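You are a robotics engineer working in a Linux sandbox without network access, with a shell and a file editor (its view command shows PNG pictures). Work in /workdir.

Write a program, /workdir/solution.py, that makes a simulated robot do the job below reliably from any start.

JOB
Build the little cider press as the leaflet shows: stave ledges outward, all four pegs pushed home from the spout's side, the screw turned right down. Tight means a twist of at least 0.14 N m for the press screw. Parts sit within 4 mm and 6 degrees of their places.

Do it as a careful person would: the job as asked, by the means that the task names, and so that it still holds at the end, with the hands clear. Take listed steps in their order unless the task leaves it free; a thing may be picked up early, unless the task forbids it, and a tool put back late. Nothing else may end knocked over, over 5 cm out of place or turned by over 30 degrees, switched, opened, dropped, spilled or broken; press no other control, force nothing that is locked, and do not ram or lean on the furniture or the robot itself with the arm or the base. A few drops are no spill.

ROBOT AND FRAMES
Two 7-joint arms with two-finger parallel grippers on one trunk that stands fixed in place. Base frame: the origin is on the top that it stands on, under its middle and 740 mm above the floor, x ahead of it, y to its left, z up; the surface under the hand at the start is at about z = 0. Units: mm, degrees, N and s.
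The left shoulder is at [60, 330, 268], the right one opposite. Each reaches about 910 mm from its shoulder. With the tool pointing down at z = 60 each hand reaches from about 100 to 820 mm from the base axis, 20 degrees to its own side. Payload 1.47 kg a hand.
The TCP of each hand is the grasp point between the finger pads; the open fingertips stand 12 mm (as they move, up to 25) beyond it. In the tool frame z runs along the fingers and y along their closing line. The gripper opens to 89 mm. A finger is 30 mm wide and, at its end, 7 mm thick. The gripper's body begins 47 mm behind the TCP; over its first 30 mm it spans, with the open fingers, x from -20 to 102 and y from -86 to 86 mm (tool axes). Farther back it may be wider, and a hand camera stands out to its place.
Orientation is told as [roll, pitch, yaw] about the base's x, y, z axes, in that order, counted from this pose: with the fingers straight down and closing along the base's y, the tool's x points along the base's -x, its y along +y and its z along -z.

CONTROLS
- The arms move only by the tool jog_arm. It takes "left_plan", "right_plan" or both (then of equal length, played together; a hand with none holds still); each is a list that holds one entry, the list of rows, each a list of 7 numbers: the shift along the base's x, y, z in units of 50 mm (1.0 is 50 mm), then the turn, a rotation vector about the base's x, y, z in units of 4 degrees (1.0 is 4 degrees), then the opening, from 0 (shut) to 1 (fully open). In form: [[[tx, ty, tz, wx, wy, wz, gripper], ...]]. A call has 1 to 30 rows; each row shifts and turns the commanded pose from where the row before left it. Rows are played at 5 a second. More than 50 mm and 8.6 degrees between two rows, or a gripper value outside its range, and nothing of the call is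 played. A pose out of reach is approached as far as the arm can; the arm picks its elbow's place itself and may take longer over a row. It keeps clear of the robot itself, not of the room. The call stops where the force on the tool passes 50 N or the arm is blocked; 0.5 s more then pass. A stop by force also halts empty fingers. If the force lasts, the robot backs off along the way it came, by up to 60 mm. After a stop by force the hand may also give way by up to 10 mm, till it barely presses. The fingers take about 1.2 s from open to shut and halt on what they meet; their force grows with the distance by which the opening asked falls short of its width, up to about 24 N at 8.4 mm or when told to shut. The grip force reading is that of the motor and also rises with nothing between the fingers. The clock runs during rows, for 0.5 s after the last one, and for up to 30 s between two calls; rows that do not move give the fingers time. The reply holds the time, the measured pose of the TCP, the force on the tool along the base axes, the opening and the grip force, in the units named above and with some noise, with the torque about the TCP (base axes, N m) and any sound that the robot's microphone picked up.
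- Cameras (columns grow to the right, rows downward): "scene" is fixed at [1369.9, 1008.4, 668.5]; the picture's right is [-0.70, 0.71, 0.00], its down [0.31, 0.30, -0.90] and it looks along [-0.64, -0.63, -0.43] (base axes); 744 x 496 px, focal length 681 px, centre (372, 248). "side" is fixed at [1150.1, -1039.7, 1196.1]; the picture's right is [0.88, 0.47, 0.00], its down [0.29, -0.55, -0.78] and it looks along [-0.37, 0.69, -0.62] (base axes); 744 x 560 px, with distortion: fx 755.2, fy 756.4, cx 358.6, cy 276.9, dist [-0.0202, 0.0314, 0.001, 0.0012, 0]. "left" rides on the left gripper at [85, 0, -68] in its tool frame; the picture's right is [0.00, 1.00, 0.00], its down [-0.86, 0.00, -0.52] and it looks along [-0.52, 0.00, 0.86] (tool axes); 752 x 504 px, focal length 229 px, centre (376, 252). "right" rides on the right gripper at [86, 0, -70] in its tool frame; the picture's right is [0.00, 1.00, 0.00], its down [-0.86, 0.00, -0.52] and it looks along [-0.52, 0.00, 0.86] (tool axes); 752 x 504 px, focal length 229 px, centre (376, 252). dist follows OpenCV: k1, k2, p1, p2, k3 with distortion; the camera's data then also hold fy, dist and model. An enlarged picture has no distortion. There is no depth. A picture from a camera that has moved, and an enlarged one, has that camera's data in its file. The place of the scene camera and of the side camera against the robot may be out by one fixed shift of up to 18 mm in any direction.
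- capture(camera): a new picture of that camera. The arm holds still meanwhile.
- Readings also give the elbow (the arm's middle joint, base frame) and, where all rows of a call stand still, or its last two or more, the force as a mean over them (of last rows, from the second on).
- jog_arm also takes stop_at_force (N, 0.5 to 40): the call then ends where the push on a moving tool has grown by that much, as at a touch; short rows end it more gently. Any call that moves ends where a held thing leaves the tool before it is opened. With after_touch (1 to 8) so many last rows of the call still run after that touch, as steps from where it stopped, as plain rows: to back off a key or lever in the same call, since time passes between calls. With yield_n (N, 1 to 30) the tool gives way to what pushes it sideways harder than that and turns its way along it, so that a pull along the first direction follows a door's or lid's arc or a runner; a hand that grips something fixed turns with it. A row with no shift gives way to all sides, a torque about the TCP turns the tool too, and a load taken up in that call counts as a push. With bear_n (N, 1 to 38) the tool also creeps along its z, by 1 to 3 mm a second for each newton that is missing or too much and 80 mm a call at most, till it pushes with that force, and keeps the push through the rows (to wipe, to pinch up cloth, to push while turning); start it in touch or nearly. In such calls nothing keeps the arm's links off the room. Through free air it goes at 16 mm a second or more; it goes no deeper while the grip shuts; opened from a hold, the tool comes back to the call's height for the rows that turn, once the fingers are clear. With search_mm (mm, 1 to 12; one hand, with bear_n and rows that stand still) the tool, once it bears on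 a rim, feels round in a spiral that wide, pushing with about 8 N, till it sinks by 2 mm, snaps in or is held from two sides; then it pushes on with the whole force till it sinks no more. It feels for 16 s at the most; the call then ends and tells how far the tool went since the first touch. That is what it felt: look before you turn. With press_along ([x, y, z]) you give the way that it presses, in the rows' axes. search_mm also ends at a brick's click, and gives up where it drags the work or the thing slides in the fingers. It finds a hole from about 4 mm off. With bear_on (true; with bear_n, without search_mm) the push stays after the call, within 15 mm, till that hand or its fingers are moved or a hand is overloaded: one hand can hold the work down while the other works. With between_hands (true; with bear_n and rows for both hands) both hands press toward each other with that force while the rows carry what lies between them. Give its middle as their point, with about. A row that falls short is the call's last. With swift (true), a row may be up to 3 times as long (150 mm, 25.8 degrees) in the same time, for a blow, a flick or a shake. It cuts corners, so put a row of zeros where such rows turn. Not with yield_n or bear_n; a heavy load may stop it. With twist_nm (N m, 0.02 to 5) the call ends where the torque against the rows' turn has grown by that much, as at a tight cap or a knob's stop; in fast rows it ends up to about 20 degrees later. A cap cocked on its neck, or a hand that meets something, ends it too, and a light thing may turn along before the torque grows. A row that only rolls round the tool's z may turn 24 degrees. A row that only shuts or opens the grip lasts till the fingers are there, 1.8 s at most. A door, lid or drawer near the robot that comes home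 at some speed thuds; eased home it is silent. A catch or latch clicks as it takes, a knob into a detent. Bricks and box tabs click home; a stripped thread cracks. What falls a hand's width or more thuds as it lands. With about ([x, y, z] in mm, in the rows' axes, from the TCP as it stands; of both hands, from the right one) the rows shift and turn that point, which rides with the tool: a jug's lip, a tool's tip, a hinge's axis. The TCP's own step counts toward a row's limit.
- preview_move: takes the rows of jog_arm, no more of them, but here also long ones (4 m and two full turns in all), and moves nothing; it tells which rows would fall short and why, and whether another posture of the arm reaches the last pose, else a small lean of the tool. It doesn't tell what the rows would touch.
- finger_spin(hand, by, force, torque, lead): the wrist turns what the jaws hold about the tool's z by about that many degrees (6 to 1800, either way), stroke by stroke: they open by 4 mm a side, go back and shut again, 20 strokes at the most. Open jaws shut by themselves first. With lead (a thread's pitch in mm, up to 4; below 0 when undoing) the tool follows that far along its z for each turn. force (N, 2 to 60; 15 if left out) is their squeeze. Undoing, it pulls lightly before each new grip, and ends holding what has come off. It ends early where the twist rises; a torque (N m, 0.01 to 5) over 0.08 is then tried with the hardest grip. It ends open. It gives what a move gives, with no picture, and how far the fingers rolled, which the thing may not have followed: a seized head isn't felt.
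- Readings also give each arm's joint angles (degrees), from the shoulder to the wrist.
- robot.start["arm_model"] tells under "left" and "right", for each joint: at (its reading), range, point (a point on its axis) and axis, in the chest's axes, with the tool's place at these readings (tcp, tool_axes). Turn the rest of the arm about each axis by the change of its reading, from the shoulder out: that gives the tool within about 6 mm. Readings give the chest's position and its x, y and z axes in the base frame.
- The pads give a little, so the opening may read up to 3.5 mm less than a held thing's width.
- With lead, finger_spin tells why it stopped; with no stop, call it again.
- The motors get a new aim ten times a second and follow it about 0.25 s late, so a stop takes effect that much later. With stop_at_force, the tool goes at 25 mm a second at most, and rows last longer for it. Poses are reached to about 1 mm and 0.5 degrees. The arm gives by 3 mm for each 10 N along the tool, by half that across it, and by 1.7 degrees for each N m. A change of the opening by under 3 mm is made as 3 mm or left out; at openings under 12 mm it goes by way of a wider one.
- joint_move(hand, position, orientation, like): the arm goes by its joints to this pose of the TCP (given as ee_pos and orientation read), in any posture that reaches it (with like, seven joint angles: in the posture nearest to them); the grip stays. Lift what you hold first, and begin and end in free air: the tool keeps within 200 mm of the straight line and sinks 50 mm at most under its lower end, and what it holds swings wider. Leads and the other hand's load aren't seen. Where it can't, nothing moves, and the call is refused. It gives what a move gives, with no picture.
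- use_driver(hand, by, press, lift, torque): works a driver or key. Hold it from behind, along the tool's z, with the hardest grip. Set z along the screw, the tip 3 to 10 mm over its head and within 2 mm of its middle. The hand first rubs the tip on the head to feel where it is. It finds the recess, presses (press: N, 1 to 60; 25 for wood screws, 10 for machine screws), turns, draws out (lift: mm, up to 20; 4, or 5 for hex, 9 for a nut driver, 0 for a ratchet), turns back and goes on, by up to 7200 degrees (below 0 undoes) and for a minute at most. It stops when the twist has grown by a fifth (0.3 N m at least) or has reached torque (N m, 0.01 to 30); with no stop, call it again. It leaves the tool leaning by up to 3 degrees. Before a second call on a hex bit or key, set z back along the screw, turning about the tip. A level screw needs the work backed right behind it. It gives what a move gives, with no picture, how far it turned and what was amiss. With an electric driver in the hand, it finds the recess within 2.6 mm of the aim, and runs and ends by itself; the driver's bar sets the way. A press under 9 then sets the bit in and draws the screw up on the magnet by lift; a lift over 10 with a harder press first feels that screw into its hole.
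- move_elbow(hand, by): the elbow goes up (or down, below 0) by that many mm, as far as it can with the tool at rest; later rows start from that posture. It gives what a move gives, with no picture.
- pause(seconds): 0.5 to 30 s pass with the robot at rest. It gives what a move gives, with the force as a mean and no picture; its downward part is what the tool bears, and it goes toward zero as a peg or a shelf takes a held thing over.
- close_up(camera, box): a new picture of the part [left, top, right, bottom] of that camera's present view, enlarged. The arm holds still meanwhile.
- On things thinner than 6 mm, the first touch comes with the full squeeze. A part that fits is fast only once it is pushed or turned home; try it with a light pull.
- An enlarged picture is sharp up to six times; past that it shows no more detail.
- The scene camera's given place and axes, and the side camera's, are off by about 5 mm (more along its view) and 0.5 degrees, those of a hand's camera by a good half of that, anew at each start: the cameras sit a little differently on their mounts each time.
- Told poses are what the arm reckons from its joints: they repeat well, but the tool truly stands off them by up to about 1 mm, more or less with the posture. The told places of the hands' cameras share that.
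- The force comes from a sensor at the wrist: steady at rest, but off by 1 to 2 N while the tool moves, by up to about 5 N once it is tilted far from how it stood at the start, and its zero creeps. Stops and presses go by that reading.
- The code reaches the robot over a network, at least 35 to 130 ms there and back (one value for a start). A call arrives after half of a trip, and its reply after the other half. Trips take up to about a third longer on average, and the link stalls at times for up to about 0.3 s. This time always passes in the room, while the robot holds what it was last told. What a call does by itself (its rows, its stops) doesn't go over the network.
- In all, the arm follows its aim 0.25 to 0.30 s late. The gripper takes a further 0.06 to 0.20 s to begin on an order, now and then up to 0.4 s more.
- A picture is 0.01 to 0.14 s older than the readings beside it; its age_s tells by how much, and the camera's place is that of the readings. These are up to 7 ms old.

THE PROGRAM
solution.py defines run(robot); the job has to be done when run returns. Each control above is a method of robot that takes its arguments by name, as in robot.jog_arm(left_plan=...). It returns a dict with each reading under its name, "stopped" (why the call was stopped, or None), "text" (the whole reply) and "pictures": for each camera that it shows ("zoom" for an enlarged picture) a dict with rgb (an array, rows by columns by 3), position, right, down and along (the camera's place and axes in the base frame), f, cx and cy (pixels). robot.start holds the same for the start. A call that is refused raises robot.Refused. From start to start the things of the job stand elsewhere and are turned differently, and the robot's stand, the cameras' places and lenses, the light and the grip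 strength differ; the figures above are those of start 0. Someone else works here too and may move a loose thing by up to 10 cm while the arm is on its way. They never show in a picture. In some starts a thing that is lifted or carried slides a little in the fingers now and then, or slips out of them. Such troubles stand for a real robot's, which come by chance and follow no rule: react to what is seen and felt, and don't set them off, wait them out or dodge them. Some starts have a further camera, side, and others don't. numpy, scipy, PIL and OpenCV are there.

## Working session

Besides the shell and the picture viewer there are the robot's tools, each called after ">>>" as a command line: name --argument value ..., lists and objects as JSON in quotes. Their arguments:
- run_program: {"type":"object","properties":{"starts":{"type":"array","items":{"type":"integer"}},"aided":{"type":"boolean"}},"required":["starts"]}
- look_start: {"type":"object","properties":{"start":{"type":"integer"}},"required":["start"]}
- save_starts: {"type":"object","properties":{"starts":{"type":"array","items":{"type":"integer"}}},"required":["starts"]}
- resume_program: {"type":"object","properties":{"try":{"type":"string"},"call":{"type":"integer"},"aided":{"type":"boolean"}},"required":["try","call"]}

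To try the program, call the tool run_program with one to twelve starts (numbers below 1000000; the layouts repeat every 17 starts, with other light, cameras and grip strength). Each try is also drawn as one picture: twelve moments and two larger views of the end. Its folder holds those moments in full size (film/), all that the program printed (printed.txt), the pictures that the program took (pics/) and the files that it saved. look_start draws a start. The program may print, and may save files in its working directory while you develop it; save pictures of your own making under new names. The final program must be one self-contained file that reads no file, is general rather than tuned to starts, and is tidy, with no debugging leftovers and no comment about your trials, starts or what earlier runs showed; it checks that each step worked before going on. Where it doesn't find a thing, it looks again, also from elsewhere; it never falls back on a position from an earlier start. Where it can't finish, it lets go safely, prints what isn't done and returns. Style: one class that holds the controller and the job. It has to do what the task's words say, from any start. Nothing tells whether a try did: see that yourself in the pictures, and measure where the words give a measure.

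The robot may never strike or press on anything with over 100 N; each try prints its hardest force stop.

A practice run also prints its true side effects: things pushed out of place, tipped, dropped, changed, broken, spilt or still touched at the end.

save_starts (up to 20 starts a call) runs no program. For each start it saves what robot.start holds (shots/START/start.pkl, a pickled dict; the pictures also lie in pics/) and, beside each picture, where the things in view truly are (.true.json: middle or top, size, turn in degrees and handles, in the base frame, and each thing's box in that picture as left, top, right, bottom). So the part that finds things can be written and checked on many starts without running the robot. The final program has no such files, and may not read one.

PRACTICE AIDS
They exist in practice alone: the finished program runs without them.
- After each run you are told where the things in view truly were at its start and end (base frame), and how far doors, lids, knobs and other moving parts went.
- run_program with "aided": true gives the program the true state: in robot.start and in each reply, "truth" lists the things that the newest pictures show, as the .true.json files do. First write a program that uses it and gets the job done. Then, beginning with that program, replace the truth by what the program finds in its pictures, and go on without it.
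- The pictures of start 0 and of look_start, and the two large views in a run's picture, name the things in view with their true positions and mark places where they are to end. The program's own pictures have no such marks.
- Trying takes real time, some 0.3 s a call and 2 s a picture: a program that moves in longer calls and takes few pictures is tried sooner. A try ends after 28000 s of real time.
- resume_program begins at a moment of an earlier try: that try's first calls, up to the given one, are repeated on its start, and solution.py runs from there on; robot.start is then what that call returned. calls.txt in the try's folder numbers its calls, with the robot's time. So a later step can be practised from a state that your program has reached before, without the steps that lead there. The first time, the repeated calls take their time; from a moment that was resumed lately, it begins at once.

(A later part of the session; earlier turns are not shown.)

```bash
cd /workdir; sed -n 420,940p src/e_job.py
```

```text
                cost += 0 if part.hand else self.pick_effort(part=part, points=points, tree=tree, **choice)
                for rank, seat in enumerate(seats):
                    for twin in KINDS[part.name].twins if seat.host else [np.eye(4)]:
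                        offer(cost + 0.5 * rank ** 0.7, seat=seat, twin=twin, **choice)

    def spare_seats(self, part):
        """Places on the bare table where the part can be put down, the handiest first."""
        taken = cKDTree(self.obstacles(part)[1].data[:, :2])
        bare = cKDTree(self.table[:, :2])
        here = self.arms[part.hand].aim[:3, 3] if part.hand else middle(part)
        spots = np.mgrid[220:700:30, -500:800:30].reshape(2, -1).T
        for arm in self.arms.values():
            spots = spots[np.linalg.norm(spots - arm.points[0, :2], axis=1) > 200 + part.shape.radius]
        margins = np.array([level(a)[:2] * 35 for a in range(0, 360, 45)])
        seats = []
        for rest in KINDS[part.name].aside:
            found = []
            for yaw in range(0, 360, 45):
                pose = turn(yaw * Z) @ rest @ shift(-part.shape.middle)
                corners = carry(pose, part.shape.cloud)
                outline = corners[::len(corners) // 40, :2]
                room = taken.query(spots[:, None] + outline, distance_upper_bound=70)[0].min(1).clip(0, 70)
                rim = (outline[::4, None] + margins).reshape(-1, 2)
                on_table = (bare.query(spots[:, None] + rim, distance_upper_bound=25)[0] < 25).all(1)
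                cost = np.linalg.norm(spots - here[:2], axis=1) / 4 - 2 * room
                usable = np.nonzero(on_table & (room > 20))[0]
                for arm in self.arms.values():
                    near = usable[np.linalg.norm(spots[usable] - arm.points[0, :2], axis=1) < 640]
                    for k in near[np.argsort(cost[near])][:9:4]:
                        found.append((cost[k], shift([*spots[k], -corners[:, 2].min()]) @ pose))
            seats += [make_seat(part.name, pose, 0, 40, None) for _, pose in sorted(found, key=lambda f: f[0])]
        return seats

    def plan_aside(self, part, seats):
        """A way to put the part down, if possible such that it can go on to one of the seats."""
        others, fallback, tried = [other for other in self.parts if other is not part], None, []
        for choice in self.plans(part, self.spare_seats(part)):
            if any(choice.seat is seat for seat in tried):
                continue
            tried.append(choice.seat)
            fallback = fallback or choice
            everything, self.parts = self.parts, others
            onward = next(self.plans(make_part(part.name, choice.seat.pose), seats), None)
            self.parts = everything
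            if onward or not seats:
                return choice
            if len(tried) == 25:
                break
        return fallback

    # -------------------------------------------------------------------- handling

    def lose(self, part):
        """Forgets a part that is not where it was, and notes where to begin looking for it."""
        place = self.arms[part.hand].aim[:3, 3] if part.hand else middle(part)
        spots = sorted((np.array([*spot, 0.0]) for spot in SEARCH_SPOTS), key=lambda s: np.linalg.norm(s - place))
        self.unsearched = [place, *(self.unsearched or spots)]
        self.parts = [other for other in self.parts if other is not part]

    def note_miss(self, part, grip):
        """Remembers a grip that failed; after several, the part is sought anew."""
        part.misses.append(grip.pose)
        if len(part.misses) > 3:
            self.lose(part)

    def note_touch(self, arm):
        """Remembers as an obstacle what the open fingertips came down on."""
        ends = np.mgrid[-15:16:1.5, arm.gap / 2:arm.gap / 2 + 7:1.4, :1].reshape(3, -1).T + fingertip(arm.gap) * Z
        points = carry(self.tool(arm), np.r_[ends, ends * [1, -1, 1]])
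        points[:, 2] = points[:, 2].min() + 1
        self.clutter = np.r_[self.clutter, points]

    def inspect(self, arm, part, grip):
        """Measures a loose part from two places, and ends facing it with the fingers open."""
        tree, views = self.obstacles()[1], []
        front = part.pose @ grip.pose @ shift(-50 * Z)
        for offset in ([-60, 45, -25], [-60, -45, -25], [-75, 0, -25], [0, 60, 0], [0, -60, 0], [0, 0, -30]):
            aside = front @ shift(offset)
            room = min(self.room(arm, aside, tree), self.room(arm, between(aside, front, 0.5), tree) + 8)
            if room > 15 and postures(arm, [aside, aside, front, part.pose @ grip.pose]):
                break
        arm.gap = min(grip.width + SPARE_GAP, FULL_GAP)
        self.travel(arm, aside, front, part.pose @ grip.pose)
        views.append(self.look(arm, cloud(part)))
        self.move(arm, front, 20)
        views.append(self.look(arm, cloud(part)))
        if measure(part, views, self.blockers(arm), self.rng) < 0.53:
            self.doubts.append(middle(part))
            self.lose(part)
            raise RuntimeError(f"the {part.name} is not where it was")

    def take(self, part, planner):
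        """Looks at the part, plans again where that shows it otherwise, and lifts it."""
        for _ in range(3):
            square(part)
            choice, expected = planner(), part.pose
            if not choice:
                self.doubts.append(middle(part))
                self.lose(part)
                raise RuntimeError(f"the {part.name} cannot be gripped")
            self.inspect(choice.arm, part, choice.grip)
            square(part)
            if close(expected @ choice.grip.pose, part.pose @ choice.grip.pose, 6, 8):
                break
        else:
            raise RuntimeError(f"the {part.name} could not be measured")
        arm, tool = choice.arm, part.pose @ choice.grip.pose
        self.move(arm, tool @ shift(-45 * Z))
        self.jog(arm, (tool, 5), stop_at_force=5)
        error = carry(inverse(self.tool(arm)), tool[:3, 3])
        landed = not self.reading["stopped"] or error[2] < choice.grip.spare + 0.5
        if landed:
            self.set_gap(arm, 0)
        else:
            self.note_touch(arm)
        if not -4 < self.reading[arm.hand + "_finger_gap"] - choice.grip.width < 1.5 or not landed:
            self.withdraw(arm, choice.grip.width + SPARE_GAP)
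            self.note_miss(part, choice.grip)
            raise RuntimeError(f"the fingers did not close on the {part.name}")
        part.source = make_seat(part.name, part.pose, 0, 45, None)
        part.pose = part.gripped = shift(error * [1, 0, 1]) @ inverse(choice.grip.pose)
        part.hand = arm.hand
        if not self.lift(arm, part):
            self.jog(arm, (tool, 3), stop_at_force=4)
            self.let_go(arm, part)
            self.note_miss(part, choice.grip)
            raise RuntimeError(f"the {part.name} is caught")
        return choice

    def lift(self, arm, part):
        """Lifts the gripped part in stages; tells whether it weighs no more than it should."""
        start, idle, weight = arm.aim, self.reading[arm.hand + "_ft_force"][2], WEIGHTS[part.name]
        return all(self.jog(arm, (shift(height * Z) @ start, step), stop_at_force=weight + 6)
                   and idle - self.reading[arm.hand + "_ft_force"][2] < weight + 2.5
                   for height, step in ((8, 2), (45, 5)))

    def withdraw(self, arm, gap):
        self.set_gap(arm, gap)
        self.jog(arm, (arm.aim @ shift(-10 * Z), 5), (arm.aim @ shift(-50 * Z), 20))

    def let_go(self, arm, part):
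        part.pose, part.hand = self.tool(arm) @ part.pose, None
        self.withdraw(arm, self.reading[arm.hand + "_finger_gap"] + 9)

    def measure_guides(self, arm, guides, views):
        """Measures the parts that the held part goes into; the rest of the press follows them."""
        if not guides:
            return
        trials = [changed(guide) for guide in guides]
        others = [other for other in self.blockers(arm) if not any(other is guide for guide in guides)]
        fit(views, [(trials, HOST_SLACK)], (3, 2, 1.5, 1, 0.7, 0.5, 0.4, 0.3), others)
        if min(support(trial, views, others + trials) for trial in trials) < 0.4:
            self.survey_again(self.parts[0].pose[:3, 3])
            raise RuntimeError(f"the {guides[0].name} is not where it was")
        self.move_press(trials[0].pose @ inverse(guides[0].pose))

    def measure_held(self, arm, part, guides):
        """Looks at the held part, with the hand camera and from afar, and measures how it sits in the fingers."""
        others = [other for other in self.blockers(arm) if other is not part]
        points = carry(self.tool(arm) @ part.pose, part.shape.cloud)
        views = [self.look(arm, points, 25), *self.views_from_afar(points, guides, [part, *others])]
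        measure_slide(part, views, others, [part.source.pose @ inverse(part.gripped), self.tool(arm)])

    def press(self):
        """The bed and the parts that are built onto it."""
        return [part for part in self.parts if part.seat or part.name == "bed"]

    def move_press(self, motion):
        for part in self.press():
            part.pose = motion @ part.pose

    def guides_of(self, seat):
        """The parts that lead a part into that seat."""
        return [part for part in self.parts if part.name == ("upright" if seat.name == "beam" else seat.host)]

    def peek(self, arm, guides, tool, last):
        """A shift from the pose, often none, that lets the hand camera see enough of the guides."""
        tree, others, choices = self.obstacles()[1], self.blockers(arm), []
        across = self.parts[0].pose[:3, 1]
        across = heading(across * np.sign(across @ (arm.points[0] - tool[:3, 3])))
        ways = [110 * level(across + a) + z * Z for z in (10, 70) for a in (0, 180, 45, -45, 135, -135, 90, -90)]
        needed = min(self.room(arm, tool, tree) - 2, 10)
        for way in [0 * Z, *ways]:
            pose = shift(way) @ tool
            angles = postures(arm, [pose, tool, last])
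            if (angles and link_clearance(arm, angles[0], tree) > 30 * way.any()
                    and min(self.room(arm, shift(k / 5 * way) @ tool, tree) for k in range(6)) > needed):
                view = SimpleNamespace(pose=pose @ arm.camera, lens=arm.lens, image=np.zeros(arm.size[::-1]),
                                       tools={arm.hand: pose})
                choices.append((min([200] + [len(edges_in(view, guide, others)[0]) for guide in guides]), way))
                if choices[-1][0] == 200:
                    break
        return shift(max(choices, key=lambda choice: choice[0], default=(0, 0 * Z))[1])

    def insert(self, arm, part, seat, twin):
        """Brings the held part into its seat, looking at both before each try."""
        guides, place = self.guides_of(seat), lambda back: self.seated(seat, back, twin)
        holding = lambda back: place(back) @ inverse(part.pose)
        way, peek = place(0)[:3, 3] - place(1)[:3, 3], self.peek(arm, guides, holding(seat.clear), holding(seat.short))
        lead = carry(place(0), part.shape.cloud) @ way
        tip = part.shape.cloud[lead > lead.max() - 2].mean(0)
        self.travel(arm, peek @ holding(seat.clear), holding(seat.clear), holding(seat.short))
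        for offset in seat.feel:
            views = [self.look(arm, carry(guide.pose, guide.shape.points)) for guide in guides]
            self.measure_guides(arm, guides, views)
            self.measure_held(arm, part, guides)
            if not close(arm.aim, holding(seat.clear), 3, 3):
                self.move(arm, holding(seat.clear), 10)
            near = self.jog(arm, (holding(seat.entry + 6), 5), stop_at_force=4)
            if near:
                views.append(self.look(arm, carry(self.tool(arm) @ part.pose, part.shape.cloud), 25))
                self.measure_guides(arm, guides, views)
                if self.enter(arm, part, seat, twin @ shift(offset), tip):
                    return
            if not self.jog(arm, (shift(-10 * way) @ arm.aim, 3), (shift(-8 * way) @ holding(seat.clear), 8),
                            stop_at_force=9):
                return
            if not near and offset is not seat.feel[0]:
                break
            self.move(arm, peek @ holding(seat.clear), 20)
        arm.shunned.append(holding(seat.short))
        self.survey_again(place(0)[:3, 3])
        raise RuntimeError(f"the {part.name} did not go into its place")

    def enter(self, arm, part, seat, twin, tip):
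        """Lines the held part up just before its seat and pushes it in gently; tells whether it went in."""
        place = lambda back: self.seated(seat, back, twin)
        way, poised = place(0)[:3, 3] - place(1)[:3, 3], place(seat.entry + 3.5)
        steered = lambda: shift(carry(poised, tip) - carry(self.tool(arm) @ part.pose, tip)) @ arm.aim
        self.jog(arm, (steered(), 2), stop_at_force=4)
        aim = between(arm.aim, steered(), 0.7)
        legs = [(seat.entry + 2, 2), (seat.entry - 4, 1), (seat.short + 3, 4), (seat.short - seat.beyond, 1)]
        self.jog(arm, *((shift((seat.entry + 3.5 - back) * way) @ aim, step)
                        for back, step in legs[2 * (seat.entry == 0):]), stop_at_force=4)
        return (carry(place(seat.short), tip) - carry(self.tool(arm) @ part.pose, tip)) @ way < seat.leeway

    def push_home(self, peg):
        """Pushes a peg fully in with the edge of the shut fingers."""
        points, tree = self.obstacles(peg)
        home, choices = self.seated(peg.seat), []
        way, end = home[:3, 2], carry(home, -20 * Z)
        for arm, tilt, roll in itertools.product(self.arms.values(), (25, 35, 45, 15), (0, 90, -90, 180)):
            tool = pointing_down(0 * Z, heading(way), -tilt) @ turn(roll * Z)
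            edge = np.round(unit(way @ tool[:3, :2])) * [15, 7.2]
            tool = shift(end - carry(tool, [*edge, fingertip(0) - 1.5])) @ tool
            poses = [shift(z * Z - back * way) @ tool for back, z in ((42, 40), (42, 0), (0, 0))]
            cost = self.effort(arm, poses, [45, 0, 0], points, tree) + 0.05 * tilt + 3 * arm.parked + (roll != 0)
            choices.append((cost, arm, poses))
        cost, arm, (above, before, last) = min(choices, key=lambda choice: choice[0])
        if not np.isfinite(cost):
            raise RuntimeError("the peg's head cannot be reached")
        self.travel(arm, above, before, last)
        self.set_gap(arm, 0)
        self.move(arm, before, 5, stop_at_force=4)
        self.jog(arm, (shift(-5 * way) @ last, 3), (shift(4 * way) @ last, 1), stop_at_force=4)
        peg.pose = shift(max((last[:3, 3] - self.tool(arm)[:3, 3]) @ way - 2, 0) * -way) @ home
        self.jog(arm, (shift(-10 * way) @ arm.aim, 10), (above, 30))
        self.set_gap(arm, 45)
        return arm

    def grip_screw(self, arm, screw):
        """Takes the flats of the hub from above, with the wrist wound back; returns the idle torque."""
        hub = lambda spin, lift=0: screw.pose @ pointing_down((fingertip(24) - 20 + lift) * Z, spin)
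        spin = max((-15, 165), key=lambda spin: roll_left(arm, hub(spin)))
        arm.gap = 40
        self.travel(arm, hub(spin, 40), hub(spin))
        if not self.sits(arm, screw, screw.seat):
            raise RuntimeError("the screw is not in the nut")
        self.move(arm, hub(spin, 35))
        self.move(arm, hub(spin), 5, stop_at_force=5)
        idle = self.reading[arm.hand + "_ft_torque"][2]
        self.set_gap(arm, 0)
        if not 19 < self.reading[arm.hand + "_finger_gap"] < 25.5:
            self.withdraw(arm, 40)
            raise RuntimeError("the fingers did not close on the screw")
        return idle

    def turn_down(self, screw):
        """Turns the screw down by half turns until it bears, then by small steps until it is tight."""
        arm = min(self.arms.values(), key=lambda arm: np.linalg.norm(arm.points[0] - middle(screw)) + 100 * arm.parked)
        bears = False
        for _ in range(24):
            idle, start, twist = self.grip_screw(arm, screw), self.tool(arm), 0
            for _ in range(20 * bears):
                self.jog(arm, (arm.aim @ turn(2 * Z), 1))
                twist = self.reading[arm.hand + "_ft_torque"][2] - idle
                if twist > TIGHT_TWIST:
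                    break
            if not bears:
                row = rows_through(start, [start @ turn(min(roll_left(arm, start), 180) / 30 * Z)], 0, 1)
                self.play(arm, 30 * row, start, bear_n=3, twist_nm=0.12)
            bears = bool(self.reading["stopped"]) or twist > 0.12
            screw.pose = self.tool(arm) @ inverse(start) @ screw.pose
            self.withdraw(arm, 40)
            if twist > TIGHT_TWIST:
                return arm
        raise RuntimeError("the screw does not get tight")

    def sits(self, arm, part, seat):
        """Looks at a part that was let go, and tells whether it is in that seat."""
        others = self.blockers(arm)
        views = [self.look(arm, cloud(part), 20)]
        if part.name != "screw":
            views += self.views_from_afar(cloud(part), self.guides_of(seat), others)
        slack = np.array([1, 1, 3, 1.5, 1.5, 0 if part.name in ("peg", "plate") else 2])
        poses = [part.pose @ turn(lag * Z) for lag in ((0, -8, 8, 16) if part.name == "screw" else (0,))]
        poses += [shift(carry(self.seated(seat, back), part.shape.middle) - middle(part)) @ part.pose
                  for back in np.linspace(seat.short, seat.entry, 4)]
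        best_of(part, poses, slack, views, others, (2.5, 2, 1.5, 1, 0.7, 0.5, 0.4))
        if support(part, views[:1], others) < 0.3:
            self.lose(part)
            return False
        return not seat.host or self.enrol(part, seat)

    def put(self, choice, part):
        """Brings the held part to the chosen seat, lets go and checks that it sits there."""
        self.insert(choice.arm, part, choice.seat, choice.twin)
        self.let_go(choice.arm, part)
        if not self.sits(choice.arm, part, choice.seat):
            raise RuntimeError(f"the {part.name} does not sit in its place")

    def finish(self, part):
        """Drives a peg or the screw home and checks that it is; with the hoop, checks the whole basket."""
        if part.name == "hoop":
            self.survey_again(self.parts[0].pose[:3, 3])
            part.home = bool(part.seat) and not self.free_seats("stave")
            part.seat = part.seat if part.home else None
        else:
            arm = self.push_home(part) if part.name == "peg" else self.turn_down(part)
            part.home = self.sits(arm, part, part.seat) and self.shortfall(part, part.seat) < 3
        if not part.home:
            raise RuntimeError(f"the {part.name} is not home")

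    def set_aside(self, part, seats):
        """Puts the part on the bare table; one that finds no room there goes back to where it came from."""
        self.setbacks += 1
        planner = lambda: self.plan_aside(part, seats)
        choice = planner() if part.hand else self.take(part, planner)
        if not choice:
            part.misses.append(inverse(part.gripped))
            choice = SimpleNamespace(arm=self.arms[part.hand], seat=part.source, twin=np.eye(4))
        self.put(choice, part)

    # -------------------------------------------------------------------- building

    def empty(self, seats):
        return [seat for seat in seats if not any(part.seat is seat for part in self.parts)]

    def next_seats(self):
        """The empty seats of the first unfinished step."""
        return next(filter(None, map(self.empty, STEPS.values())), [])

    def free_seats(self, name):
        """The empty seats of the first unfinished step for that kind of part."""
        for seats in STEPS.values():
            free = self.empty(seats)
            if free and seats[0].name == name:
                return free if self.host_of(free[0]).seat or free[0].host == "bed" else []
        return []

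    def add_part(self, seats):
        """Adds one part to the press, or does what has to come before that."""
        name, bed = seats[0].name, self.parts[0]
        loose = [part for part in self.parts if part is not bed and not part.seat]
        start = self.arms["left"].points[0] if name == "stave" else bed.pose[:3, 3]
        part = max((part for part in loose if part.name == name), key=lambda part: (
            covers(part, bed), -len(part.misses), np.linalg.norm(middle(part) - start)))
        for below in (bed, part):
            for other in loose:
                if other is not part and covers(other, below):
                    return self.set_aside(other, self.free_seats(other.name))
        first = heading(self.arms["right"].points[0] - bed.pose[:3, 3]) - 90
        seats = sorted(seats, key=lambda seat: (heading(self.seated(seat)[:3, 3] - bed.pose[:3, 3]) - first) % 360)
        square(part)
        planner = lambda: next(self.plans(part, seats), None)
        if (choice := planner()) and choice.grip.cost < LAST_RESORT:
            self.put(self.take(part, planner), part)
        else:
            self.set_aside(part, seats)

    def missing_parts(self):
        return {name: lack for name, count in COUNTS.items()
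                if (lack := count - sum(part.name == name for part in self.parts))}

    def survey_again(self, spot):
        """Scans the table around a spot, brings the known parts up to date and finds lost ones."""
        arm = min(self.arms.values(), key=lambda arm: np.linalg.norm(spot - arm.points[0]) + 120 * arm.parked
                  - 1000 * bool(self.held(arm)))
        way = (spot - arm.points[0]) * [1, 1, 0]
        position = arm.points[0] * [1, 1, 0] + unit(way) * np.clip(np.linalg.norm(way) - 70, 330, 580)
        scan = self.scan(arm, position + max(400, self.obstacles()[0][:, 2].max() + 190) * Z)
        scan.new = np.isinf(cKDTree(self.clutter).query(scan.points, distance_upper_bound=8)[0])
        scan.ceiling = max(cloud(part)[:, 2].max() + 10 for part in self.press())
        self.check_press(scan, self.blockers(arm))
        hooped = any(part.name == "hoop" and part.home for part in self.parts)
        for part in [part for part in self.parts[1:] if not part.hand and not (hooped and part.name == "stave")]:
            self.check_in(scan, part, self.blockers(arm))
        for name in self.missing_parts():
            self.find_seated(scan, name, self.blockers(arm))
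        for name, count in self.missing_parts().items():
            known = [part for part in self.parts if not part.hand]
            self.parts += find([scan], name, count, known, self.rng, self.doubts)
        self.take_in([scan])

    def check_press(self, scan, others):
        """Measures anew where the press stands, if the scan takes it in."""
        bed = self.parts[0]
        if unhidden(scan.view, cloud(bed), []).mean() < 0.9:
            return
        fit(scan.views, [(self.press(), 2 * HOST_SLACK)], (4, 3, 2, 1.5, 1, 0.7, 0.5), others)
        found = find([scan], "bed", 1, [], self.rng) if support(bed, scan.views, others) < 0.4 else []
        self.move_press(upright_on_table((found or [bed])[0].pose) @ inverse(bed.pose))

    def check_in(self, scan, part, others):
        """Measures a known part anew if the scan should show it, and forgets it if it is gone."""
        others, trial = [other for other in others if other is not part], changed(part)
        in_basket = part.seat and part.name == "stave"
        facing = visible_edges(part.shape, carry(inverse(part.pose), scan.view.pose[:3, 3]))
        if len(edges_in(scan.view, part, others)[0]) < (0.35 if in_basket else 0.6) * len(facing):
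            return
        seen = part.seat and best_of(trial, [part.pose], slack_of(part, 0.2), scan.views, others, (1.5, 1, 0.7))
        if in_basket:
            if seen + 0.2 * likeness(scan, tone_mask(scan, "light"), part.shape, trial.pose[None], 400)[0] < 0.53:
                self.lose(part)
        elif not part.seat or seen < 0.35:
            if best_of(part, [part.pose], slack_of(part, 0.7), scan.views, others, (3, 2, 1.5, 1, 0.7, 0.5)) < 0.3:
                self.lose(part)
            elif part.seat:
                self.enrol(part, part.seat)

    def find_seated(self, scan, name, others):
        """Takes note of lost parts that the scan shows in, or just before, seats thought to be empty."""
        for seat in self.free_seats(name):
            part = make_part(name, self.seated(seat))
            poses = [self.seated(seat, back, turn(spin * Z)) for back in {0, seat.short, seat.entry}
                     for spin in (range(0, 180, 12) if name == "screw" else [0])]
            seen = best_of(part, poses, slack_of(part, 0.5), scan.views, others, (3, 2, 1.5, 1, 0.7, 0.5))
            solid = likeness(scan, scan.sure | True, part.shape, part.pose[None], 400)[0] > 0.7
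            if seen > 0.5 and solid and name in self.missing_parts():
                self.enrol(part, seat)
                self.parts.append(part)

    def search(self, name):
        """Looks for a lost part, first where it was last known and then all over the table."""
        self.unsearched = self.unsearched or [np.array([*spot, 0.0]) for spot in SEARCH_SPOTS]
        while name in self.missing_parts():
            if not self.unsearched:
                self.setbacks += PATIENCE // 3
                raise RuntimeError(f"a {name} was not found")
            self.survey_again(self.unsearched.pop(0))

    def attempt(self, action, *arguments):
        """Does the action; after a setback, reports it and sorts out what the hands still hold."""
        try:
            action(*arguments)
        except (RuntimeError, self.robot.Refused) as problem:
            print(f"Setback: {problem}.")
            self.setbacks += 1
            for arm in self.arms.values():
                arm.shunned = arm.shunned if self.setbacks % 6 else []
                if self.held(arm) and self.reading[arm.hand + "_finger_gap"] < 3:
                    self.lose(self.held(arm)[0])
                    self.set_gap(arm, 30)

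    def undone(self):
        """The steps of the leaflet that are not finished."""
        return [step for step, seats in STEPS.items()
                if not all(any(part.seat is seat and part.home for part in self.parts) for seat in seats)]

    def work(self):
        """Does the next thing that is to be done."""
        held = next((part for part in self.parts if part.hand), None)
        entered = next((part for part in self.parts if part.seat and not part.home), None)
        seats = self.next_seats()
        if held:
            choice = next(self.plans(held, [seat for seat in seats if seat.name == held.name]), None)
            if choice:
                self.put(choice, held)
            else:
                self.set_aside(held, self.free_seats(held.name))
        elif entered:
            self.finish(entered)
        elif seats[0].name in self.missing_parts():
            self.search(seats[0].name)
        else:
            self.add_part(seats)

    def lower_held(self, arm, part):
        """Lowers the held part until it touches something, and lets go."""
        self.jog(arm, (shift(-arm.aim[2, 3] * Z) @ arm.aim, 10), stop_at_force=4)
        self.let_go(arm, part)

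    def clear_hands(self):
        """Puts down what is still held and takes both arms away from the press."""
        for arm in self.arms.values():
            for part in self.held(arm):
                self.attempt(self.set_aside, part, [])
            for part in self.held(arm):
                self.attempt(self.lower_held, arm, part)
        for arm in self.arms.values():
            if not arm.parked:
                self.attempt(self.travel, arm, PARKS[arm.hand])

    def build(self):
        """Works until the press is built, or until setbacks follow each other without progress."""
        while self.undone() and self.setbacks < PATIENCE:
            self.attempt(self.work if self.surveyed else self.survey)
            home = sum(part.home for part in self.parts)
            if home > self.most_home:
                self.most_home, self.setbacks = home, 0
                self.unsearched = self.unsearched if self.missing_parts() else []
        self.clear_hands()
        print(f"Not done: {', '.join(self.undone())}." if self.undone() else "The press is built.")


def run(robot):
    PressBuilder(robot).build()
```

```bash
cd /workdir; cat devrun.py; cat dev.py; cat ed.py; cat ost.py
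```

```text
B=None; SAID=[]; _print=print
def print(*a,**k):
    if k.get('file') or B is None: return _print(*a,**k)
    SAID.append(f'{B.robot.n} '+' '.join(map(str,a)).replace('Setback: ','').replace('the ','').replace('is not where it was.','gone').replace('fingers did not close on','missed').replace('slipped out of','slipped'))
def say(b,*a): L(b.robot.n,*a)
def L(*a): B and print('#',*a,file=B.robot.log,flush=True)
def snap(views,parts,others,who):
    keep(B,views,([(p.name,a,p.hand,p.pose.copy()) for p,a in parts],[pack(o) for o in others]),who)
    L(' fit',who,*[f"{p.name} {dif(a,p.pose)} s{'/'.join(f'{support(p,[v],list(others)):.2f}' for v in views)}" for p,a in parts])
_bl=best_lookalike
def best_lookalike(part,views,others,*a):
    r=_bl(part,views,others,*a); part.support=r; return r
_me=measure
def measure(part,views,others,rng):
    a=part.pose; r=_me(part,views,others,rng); snap(views,[(part,a)],others,'inspect'); return r
_bo=best_of
def best_of(part,*a):
    r=_bo(part,*a); part.fitted=part.pose
    if part.name=='fingers': L(' fingers',part.pose[:3,3].round(2),round(r,2))
    return r
import contextlib
@contextlib.contextmanager
def zooms(s):
    V=[]; zm=s.zoom; own='zoom' in s.__dict__; s.zoom=lambda *x:(V.append(zm(*x)),V[-1])[1]
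    try: yield V
    finally:
        if own: s.zoom=zm
        else: del s.zoom
class Dev(PressBuilder):
    def inspect(s,arm,part,grip):
        L('inspect',part.name,eul(part.pose),arm.hand,'grip',eul(grip.pose),grip.width); return super().inspect(arm,part,grip)
    def measure_held(s,arm,part,guides):
        t=time.time()
        with zooms(s) as V: super().measure_held(arm,part,guides)
        keep(s,V,([(part.name,part.gripped,part.hand,part.pose.copy())],[pack(o) for o in s.blockers(arm)]),'held')
        D=part.pose@inverse(part.gripped)
        L(' fit held',part.name,dif(shift(14*Z),D@shift(14*Z)),'s'+'/'.join(f'{support(part,[v],s.blockers(arm)):.2f}' for v in V),f'{time.time()-t:.0f}s')
    def measure_guides(s,arm,guides,views):
        a=[g.pose for g in guides]
        try: super().measure_guides(arm,guides,views)
        finally:
            if guides: L(' fit guide',guides[0].name,dif(a[0],guides[0].pose),f'{support(guides[0],views,s.blockers(arm)):.2f}')
    def enter(s,arm,part,seat,twin,tip):
        r=super().enter(arm,part,seat,twin,tip); L(' enter',r,dif(s.seated(seat,seat.short,twin),s.tool(arm)@part.pose)); return r
    def calibrate_scene(s,bed):
        with zooms(s) as V: super().calibrate_scene(bed)
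        V[0].pose=s.scene.pose; snap(V,[(bed,bed.pose)],[],'scene'); L(' scene',dif(s.scene.told,s.scene.pose))
    def sits(s,arm,part,seat):
        a=part.pose
        with zooms(s) as V: r=super().sits(arm,part,seat)
        q=changed(part,pose=part.fitted); O=[o for o in s.blockers(arm) if o is not part]
        snap(V,[(q,a)],O,'sits'); L(' sits',r,'short',round(s.shortfall(q,seat),1) if seat.host else dif(s.seated(seat),q.pose)); return r
    def calibrate(s,arm,scanned,bed):
        super().calibrate(arm,scanned,bed); L(' mount',arm.hand,dif(np.eye(4),arm.mount))
    def swing(s,arm,poses,**k):
        r=super().swing(arm,poses,**k)
        if not r: L(' no swing',arm.hand,eul(arm.aim),eul(poses[0]))
        return r
    def put(s,c,part):
        L('put',part.name,c.arm.hand,'cost',round(c.cost,1),[i for i,x in enumerate(SEATS) if x is c.seat] or eul(c.seat.pose)); super().put(c,part)
    def survey_again(s,spot):
        if s.robot.n-s.n0>CFG.get('calls',1100): raise RuntimeError('out of calls')
        t=time.time(); old=list(s.parts); super().survey_again(spot)
        say(s,'survey_again',spot.round(),'new',[(p.name,eul(p.pose),round(getattr(p,'support',-1),2)) for p in s.parts if not any(p is o for o in old)],'missing',s.missing_parts(),round(time.time()-t))
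    def check_in(s,scan,part,others):
        if part.seat and part.name=='stave':
            oo=[o for o in others if o is not part]; q=changed(part); fc=visible_edges(part.shape,carry(inverse(part.pose),scan.view.pose[:3,3]))
            L(' stave',np.array([len(edges_in(scan.view,part,oo)[0])/len(fc),best_of(q,[part.pose],slack_of(part,.2),scan.views,oo,(1.5,1,.7)),likeness(scan,tone_mask(scan,'light'),part.shape,q.pose[None],400)[0]]))
        super().check_in(scan,part,others)
    def scan(s,arm,position):
        sc=super().scan(arm,position); keep(s,sc.views,([],[pack(p) for p in s.parts]),'scan'); return sc
    def set_aside(s,part,seats): say(s,'aside',part.name); super().set_aside(part,seats)
    def survey(s):
        t=time.time(); super().survey(); say(s,'survey',round(time.time()-t),s.missing_parts())
        for p in s.parts: L('  found',p.name,eul(p.pose),round(p.support,2))
    def work(s):
        save_state(s,[p.name for p in s.parts if p.seat][-1:])
        if sum(p.seat is not None for p in s.parts)>=CFG.get('parts',99) or s.robot.n-s.n0>CFG.get('calls',1100) or s.setbacks>CFG.get('setbacks',6): s.setbacks=99; return
        try: return super().work()
        except Exception as e: L('EXC',e); raise
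if os.path.exists('/workdir/devx.py'): exec(open('/workdir/devx.py').read())
def run(robot):
    global B
    t=time.time()
    if robot.start['clock']==0: B=Dev(Counted(robot))
    else: B=load_state(Dev,robot,CFG['state'])
    B.n0=B.robot.n
    try: B.build()
    except Exception: traceback.print_exc(limit=-3,file=sys.stdout)
    save_state(B,'end'); _print('; '.join(SAID)[-420:]); _print('placed',sum(p.seat is not None for p in B.parts),'real',round(time.time()-t))
# ---- development harness (appended to the program)
import pickle, os, sys, traceback, time, json, copy
import warnings; warnings.simplefilter('ignore')
np.set_printoptions(precision=2,suppress=True,linewidth=200)
CFG=json.load(open('/workdir/cfg.json'))
def eul(T): return np.round(T[:3,3],1).tolist(),np.round(Rotation.from_matrix(T[:3,:3]).as_euler('ZYX',degrees=True),1).tolist()
def dif(A,B):
    D=inverse(A)@B; return np.r_[D[:3,3],Rotation.from_matrix(D[:3,:3]).as_rotvec(degrees=True)].round(2)
class Counted:
    def __init__(s,r,n=0): s.r=r; s.n=n; s.start=r.start; s.Refused=r.Refused; s.log=open('log.txt','a'); s.tag=''
    def __getattr__(s,k):
        def f(**kw):
            s.n+=1
            try: out=getattr(s.r,k)(**kw)
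            except s.Refused as e: s.n-=1; print(s.n,k,'REFUSED',e,{a:np.round(v,1).tolist() for a,v in kw.items() if a in('position','orientation','like')},file=s.log,flush=True); raise
            h=kw.get('hand') or ('left' if 'left_plan' in kw else 'right')
            if 'clock' in out and h+'_ee_pos' in out:
                ex=[l[:170] for l in out['text'].split('\n') if not l.startswith(('left_','right_','clock','chest','left joints','right joints','stops so far'))]
                print(s.n,k[:5],h[0],out['clock'],out[h+'_ee_pos'],out[h+'_orientation'],'F',out.get(h+'_mean force',out[h+'_ft_force']),'T',out[h+'_ft_torque'],'g',out[h+'_finger_gap'],ex or '',file=s.log,flush=True)
            return out
        return f
SEATS=[s for v in STEPS.values() for s in v]
def say(b,*a): print(b.robot.n,*a); print('#',*a,file=b.robot.log,flush=True)
def save_state(b,tag):
    st={k:v for k,v in b.__dict__.items() if k not in('robot','parts','reading')}; st['scene']=SimpleNamespace(**{**vars(b.scene),'raw':None,'image':np.zeros((*b.scene.image.shape[:2],0))})
    st['parts']=[{**p.__dict__,'shape':None,'seat':next((i for i,s in enumerate(SEATS) if s is p.seat),None)} for p in b.parts]
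    st['reading']={k:v for k,v in b.reading.items() if k!='pictures'}; st['n']=b.robot.n
    pickle.dump(st,open(f'state{b.robot.n}.pkl','wb')); print('#state',b.robot.n,tag,file=b.robot.log,flush=True)
def load_state(cls,robot,path):
    st=pickle.load(open(path,'rb')); b=cls.__new__(cls); n=st.pop('n'); b.unsearched=[]; b.doubts=[]; b.surveyed=True; b.setbacks=0; b.most_home=0; b.__dict__.update(st); b.robot=Counted(robot,n) if robot else None
    b.parts=[SimpleNamespace(**{"source":None,"home":p['seat'] is not None,'misses':[],**p,'shape':KINDS[p['name']].shape,'seat':None if p['seat'] is None else SEATS[p['seat']]}) for p in st['parts']]
    for a,o in itertools.permutations(b.arms.values()): a.body=body_around(a,o,PARKS[o.hand]); a.shunned=getattr(a,'shunned',[])
    for p in b.parts:
        if getattr(p,'gripped',None) is None: p.gripped=p.pose
        if p.seat and not p.seat.short: p.pose=b.seated(p.seat)
    return b
_fit=fit; FITS=[]
def keep(b,views,parts,tag):
    """store views and the state for offline study"""
    V=[{**v.__dict__,'image':cv2.imencode('.png',v.raw)[1],'raw':None} for v in views]
    pickle.dump((V,parts),open(f'fit{b.robot.n:04d}_{tag}.pkl','wb'))
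_mv=make_view
def make_view(picture,*a,**k):
    v=_mv(picture,*a,**k); v.raw=np.asarray(picture['rgb'],np.uint8); return v
def pack(p): return (p.name,p.pose.copy() if p.name!='gripper' else 2*p.shape.planes[0][4,3],p.hand)
class Dev(PressBuilder):
    pass
exec(open('/workdir/devrun.py').read())
"""tiny editing helpers: from ed import *; f('src/e_job.py'); rep(a,b); method(name,new); save()"""
import re
S={}
def f(path):
    save(); S['p']=path; S['s']=open(path).read()
def save():
    if S: open(S['p'],'w').write(S['s'])
def rep(a,b):
    assert S['s'].count(a)==1,(S['s'].count(a),a)
    S['s']=S['s'].replace(a,b)
def method(name,new):
    s=S['s']; m=re.search(r'    def '+name+r'\(.*?(?=\n    def |\n    # -----|\n\ndef |\Z)',s,re.S); assert m,name
    S['s']=s[:m.start()]+(new.strip('\n')+'\n' if new else '')+s[m.end()+(0 if new else 1):]
def func(name,new):
    s=S['s']; m=re.search(r'^def '+name+r'\(.*?(?=\n\n\n|\Z)',s,re.S|re.M); assert m,name
    S['s']=s[:m.start()]+new.strip('\n')+('\n' if m.end()==len(s) else '')+s[m.end()+(0 if new else 3):]
"""offline access to saved states"""
import glob,pickle
src=open('/workdir/press.py').read()+open('/workdir/dev.py').read()
exec(src)
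def state(pat):
    b=load_state(PressBuilder,None,glob.glob('/workdir/runs/'+pat+'.pkl')[0]); return b
```

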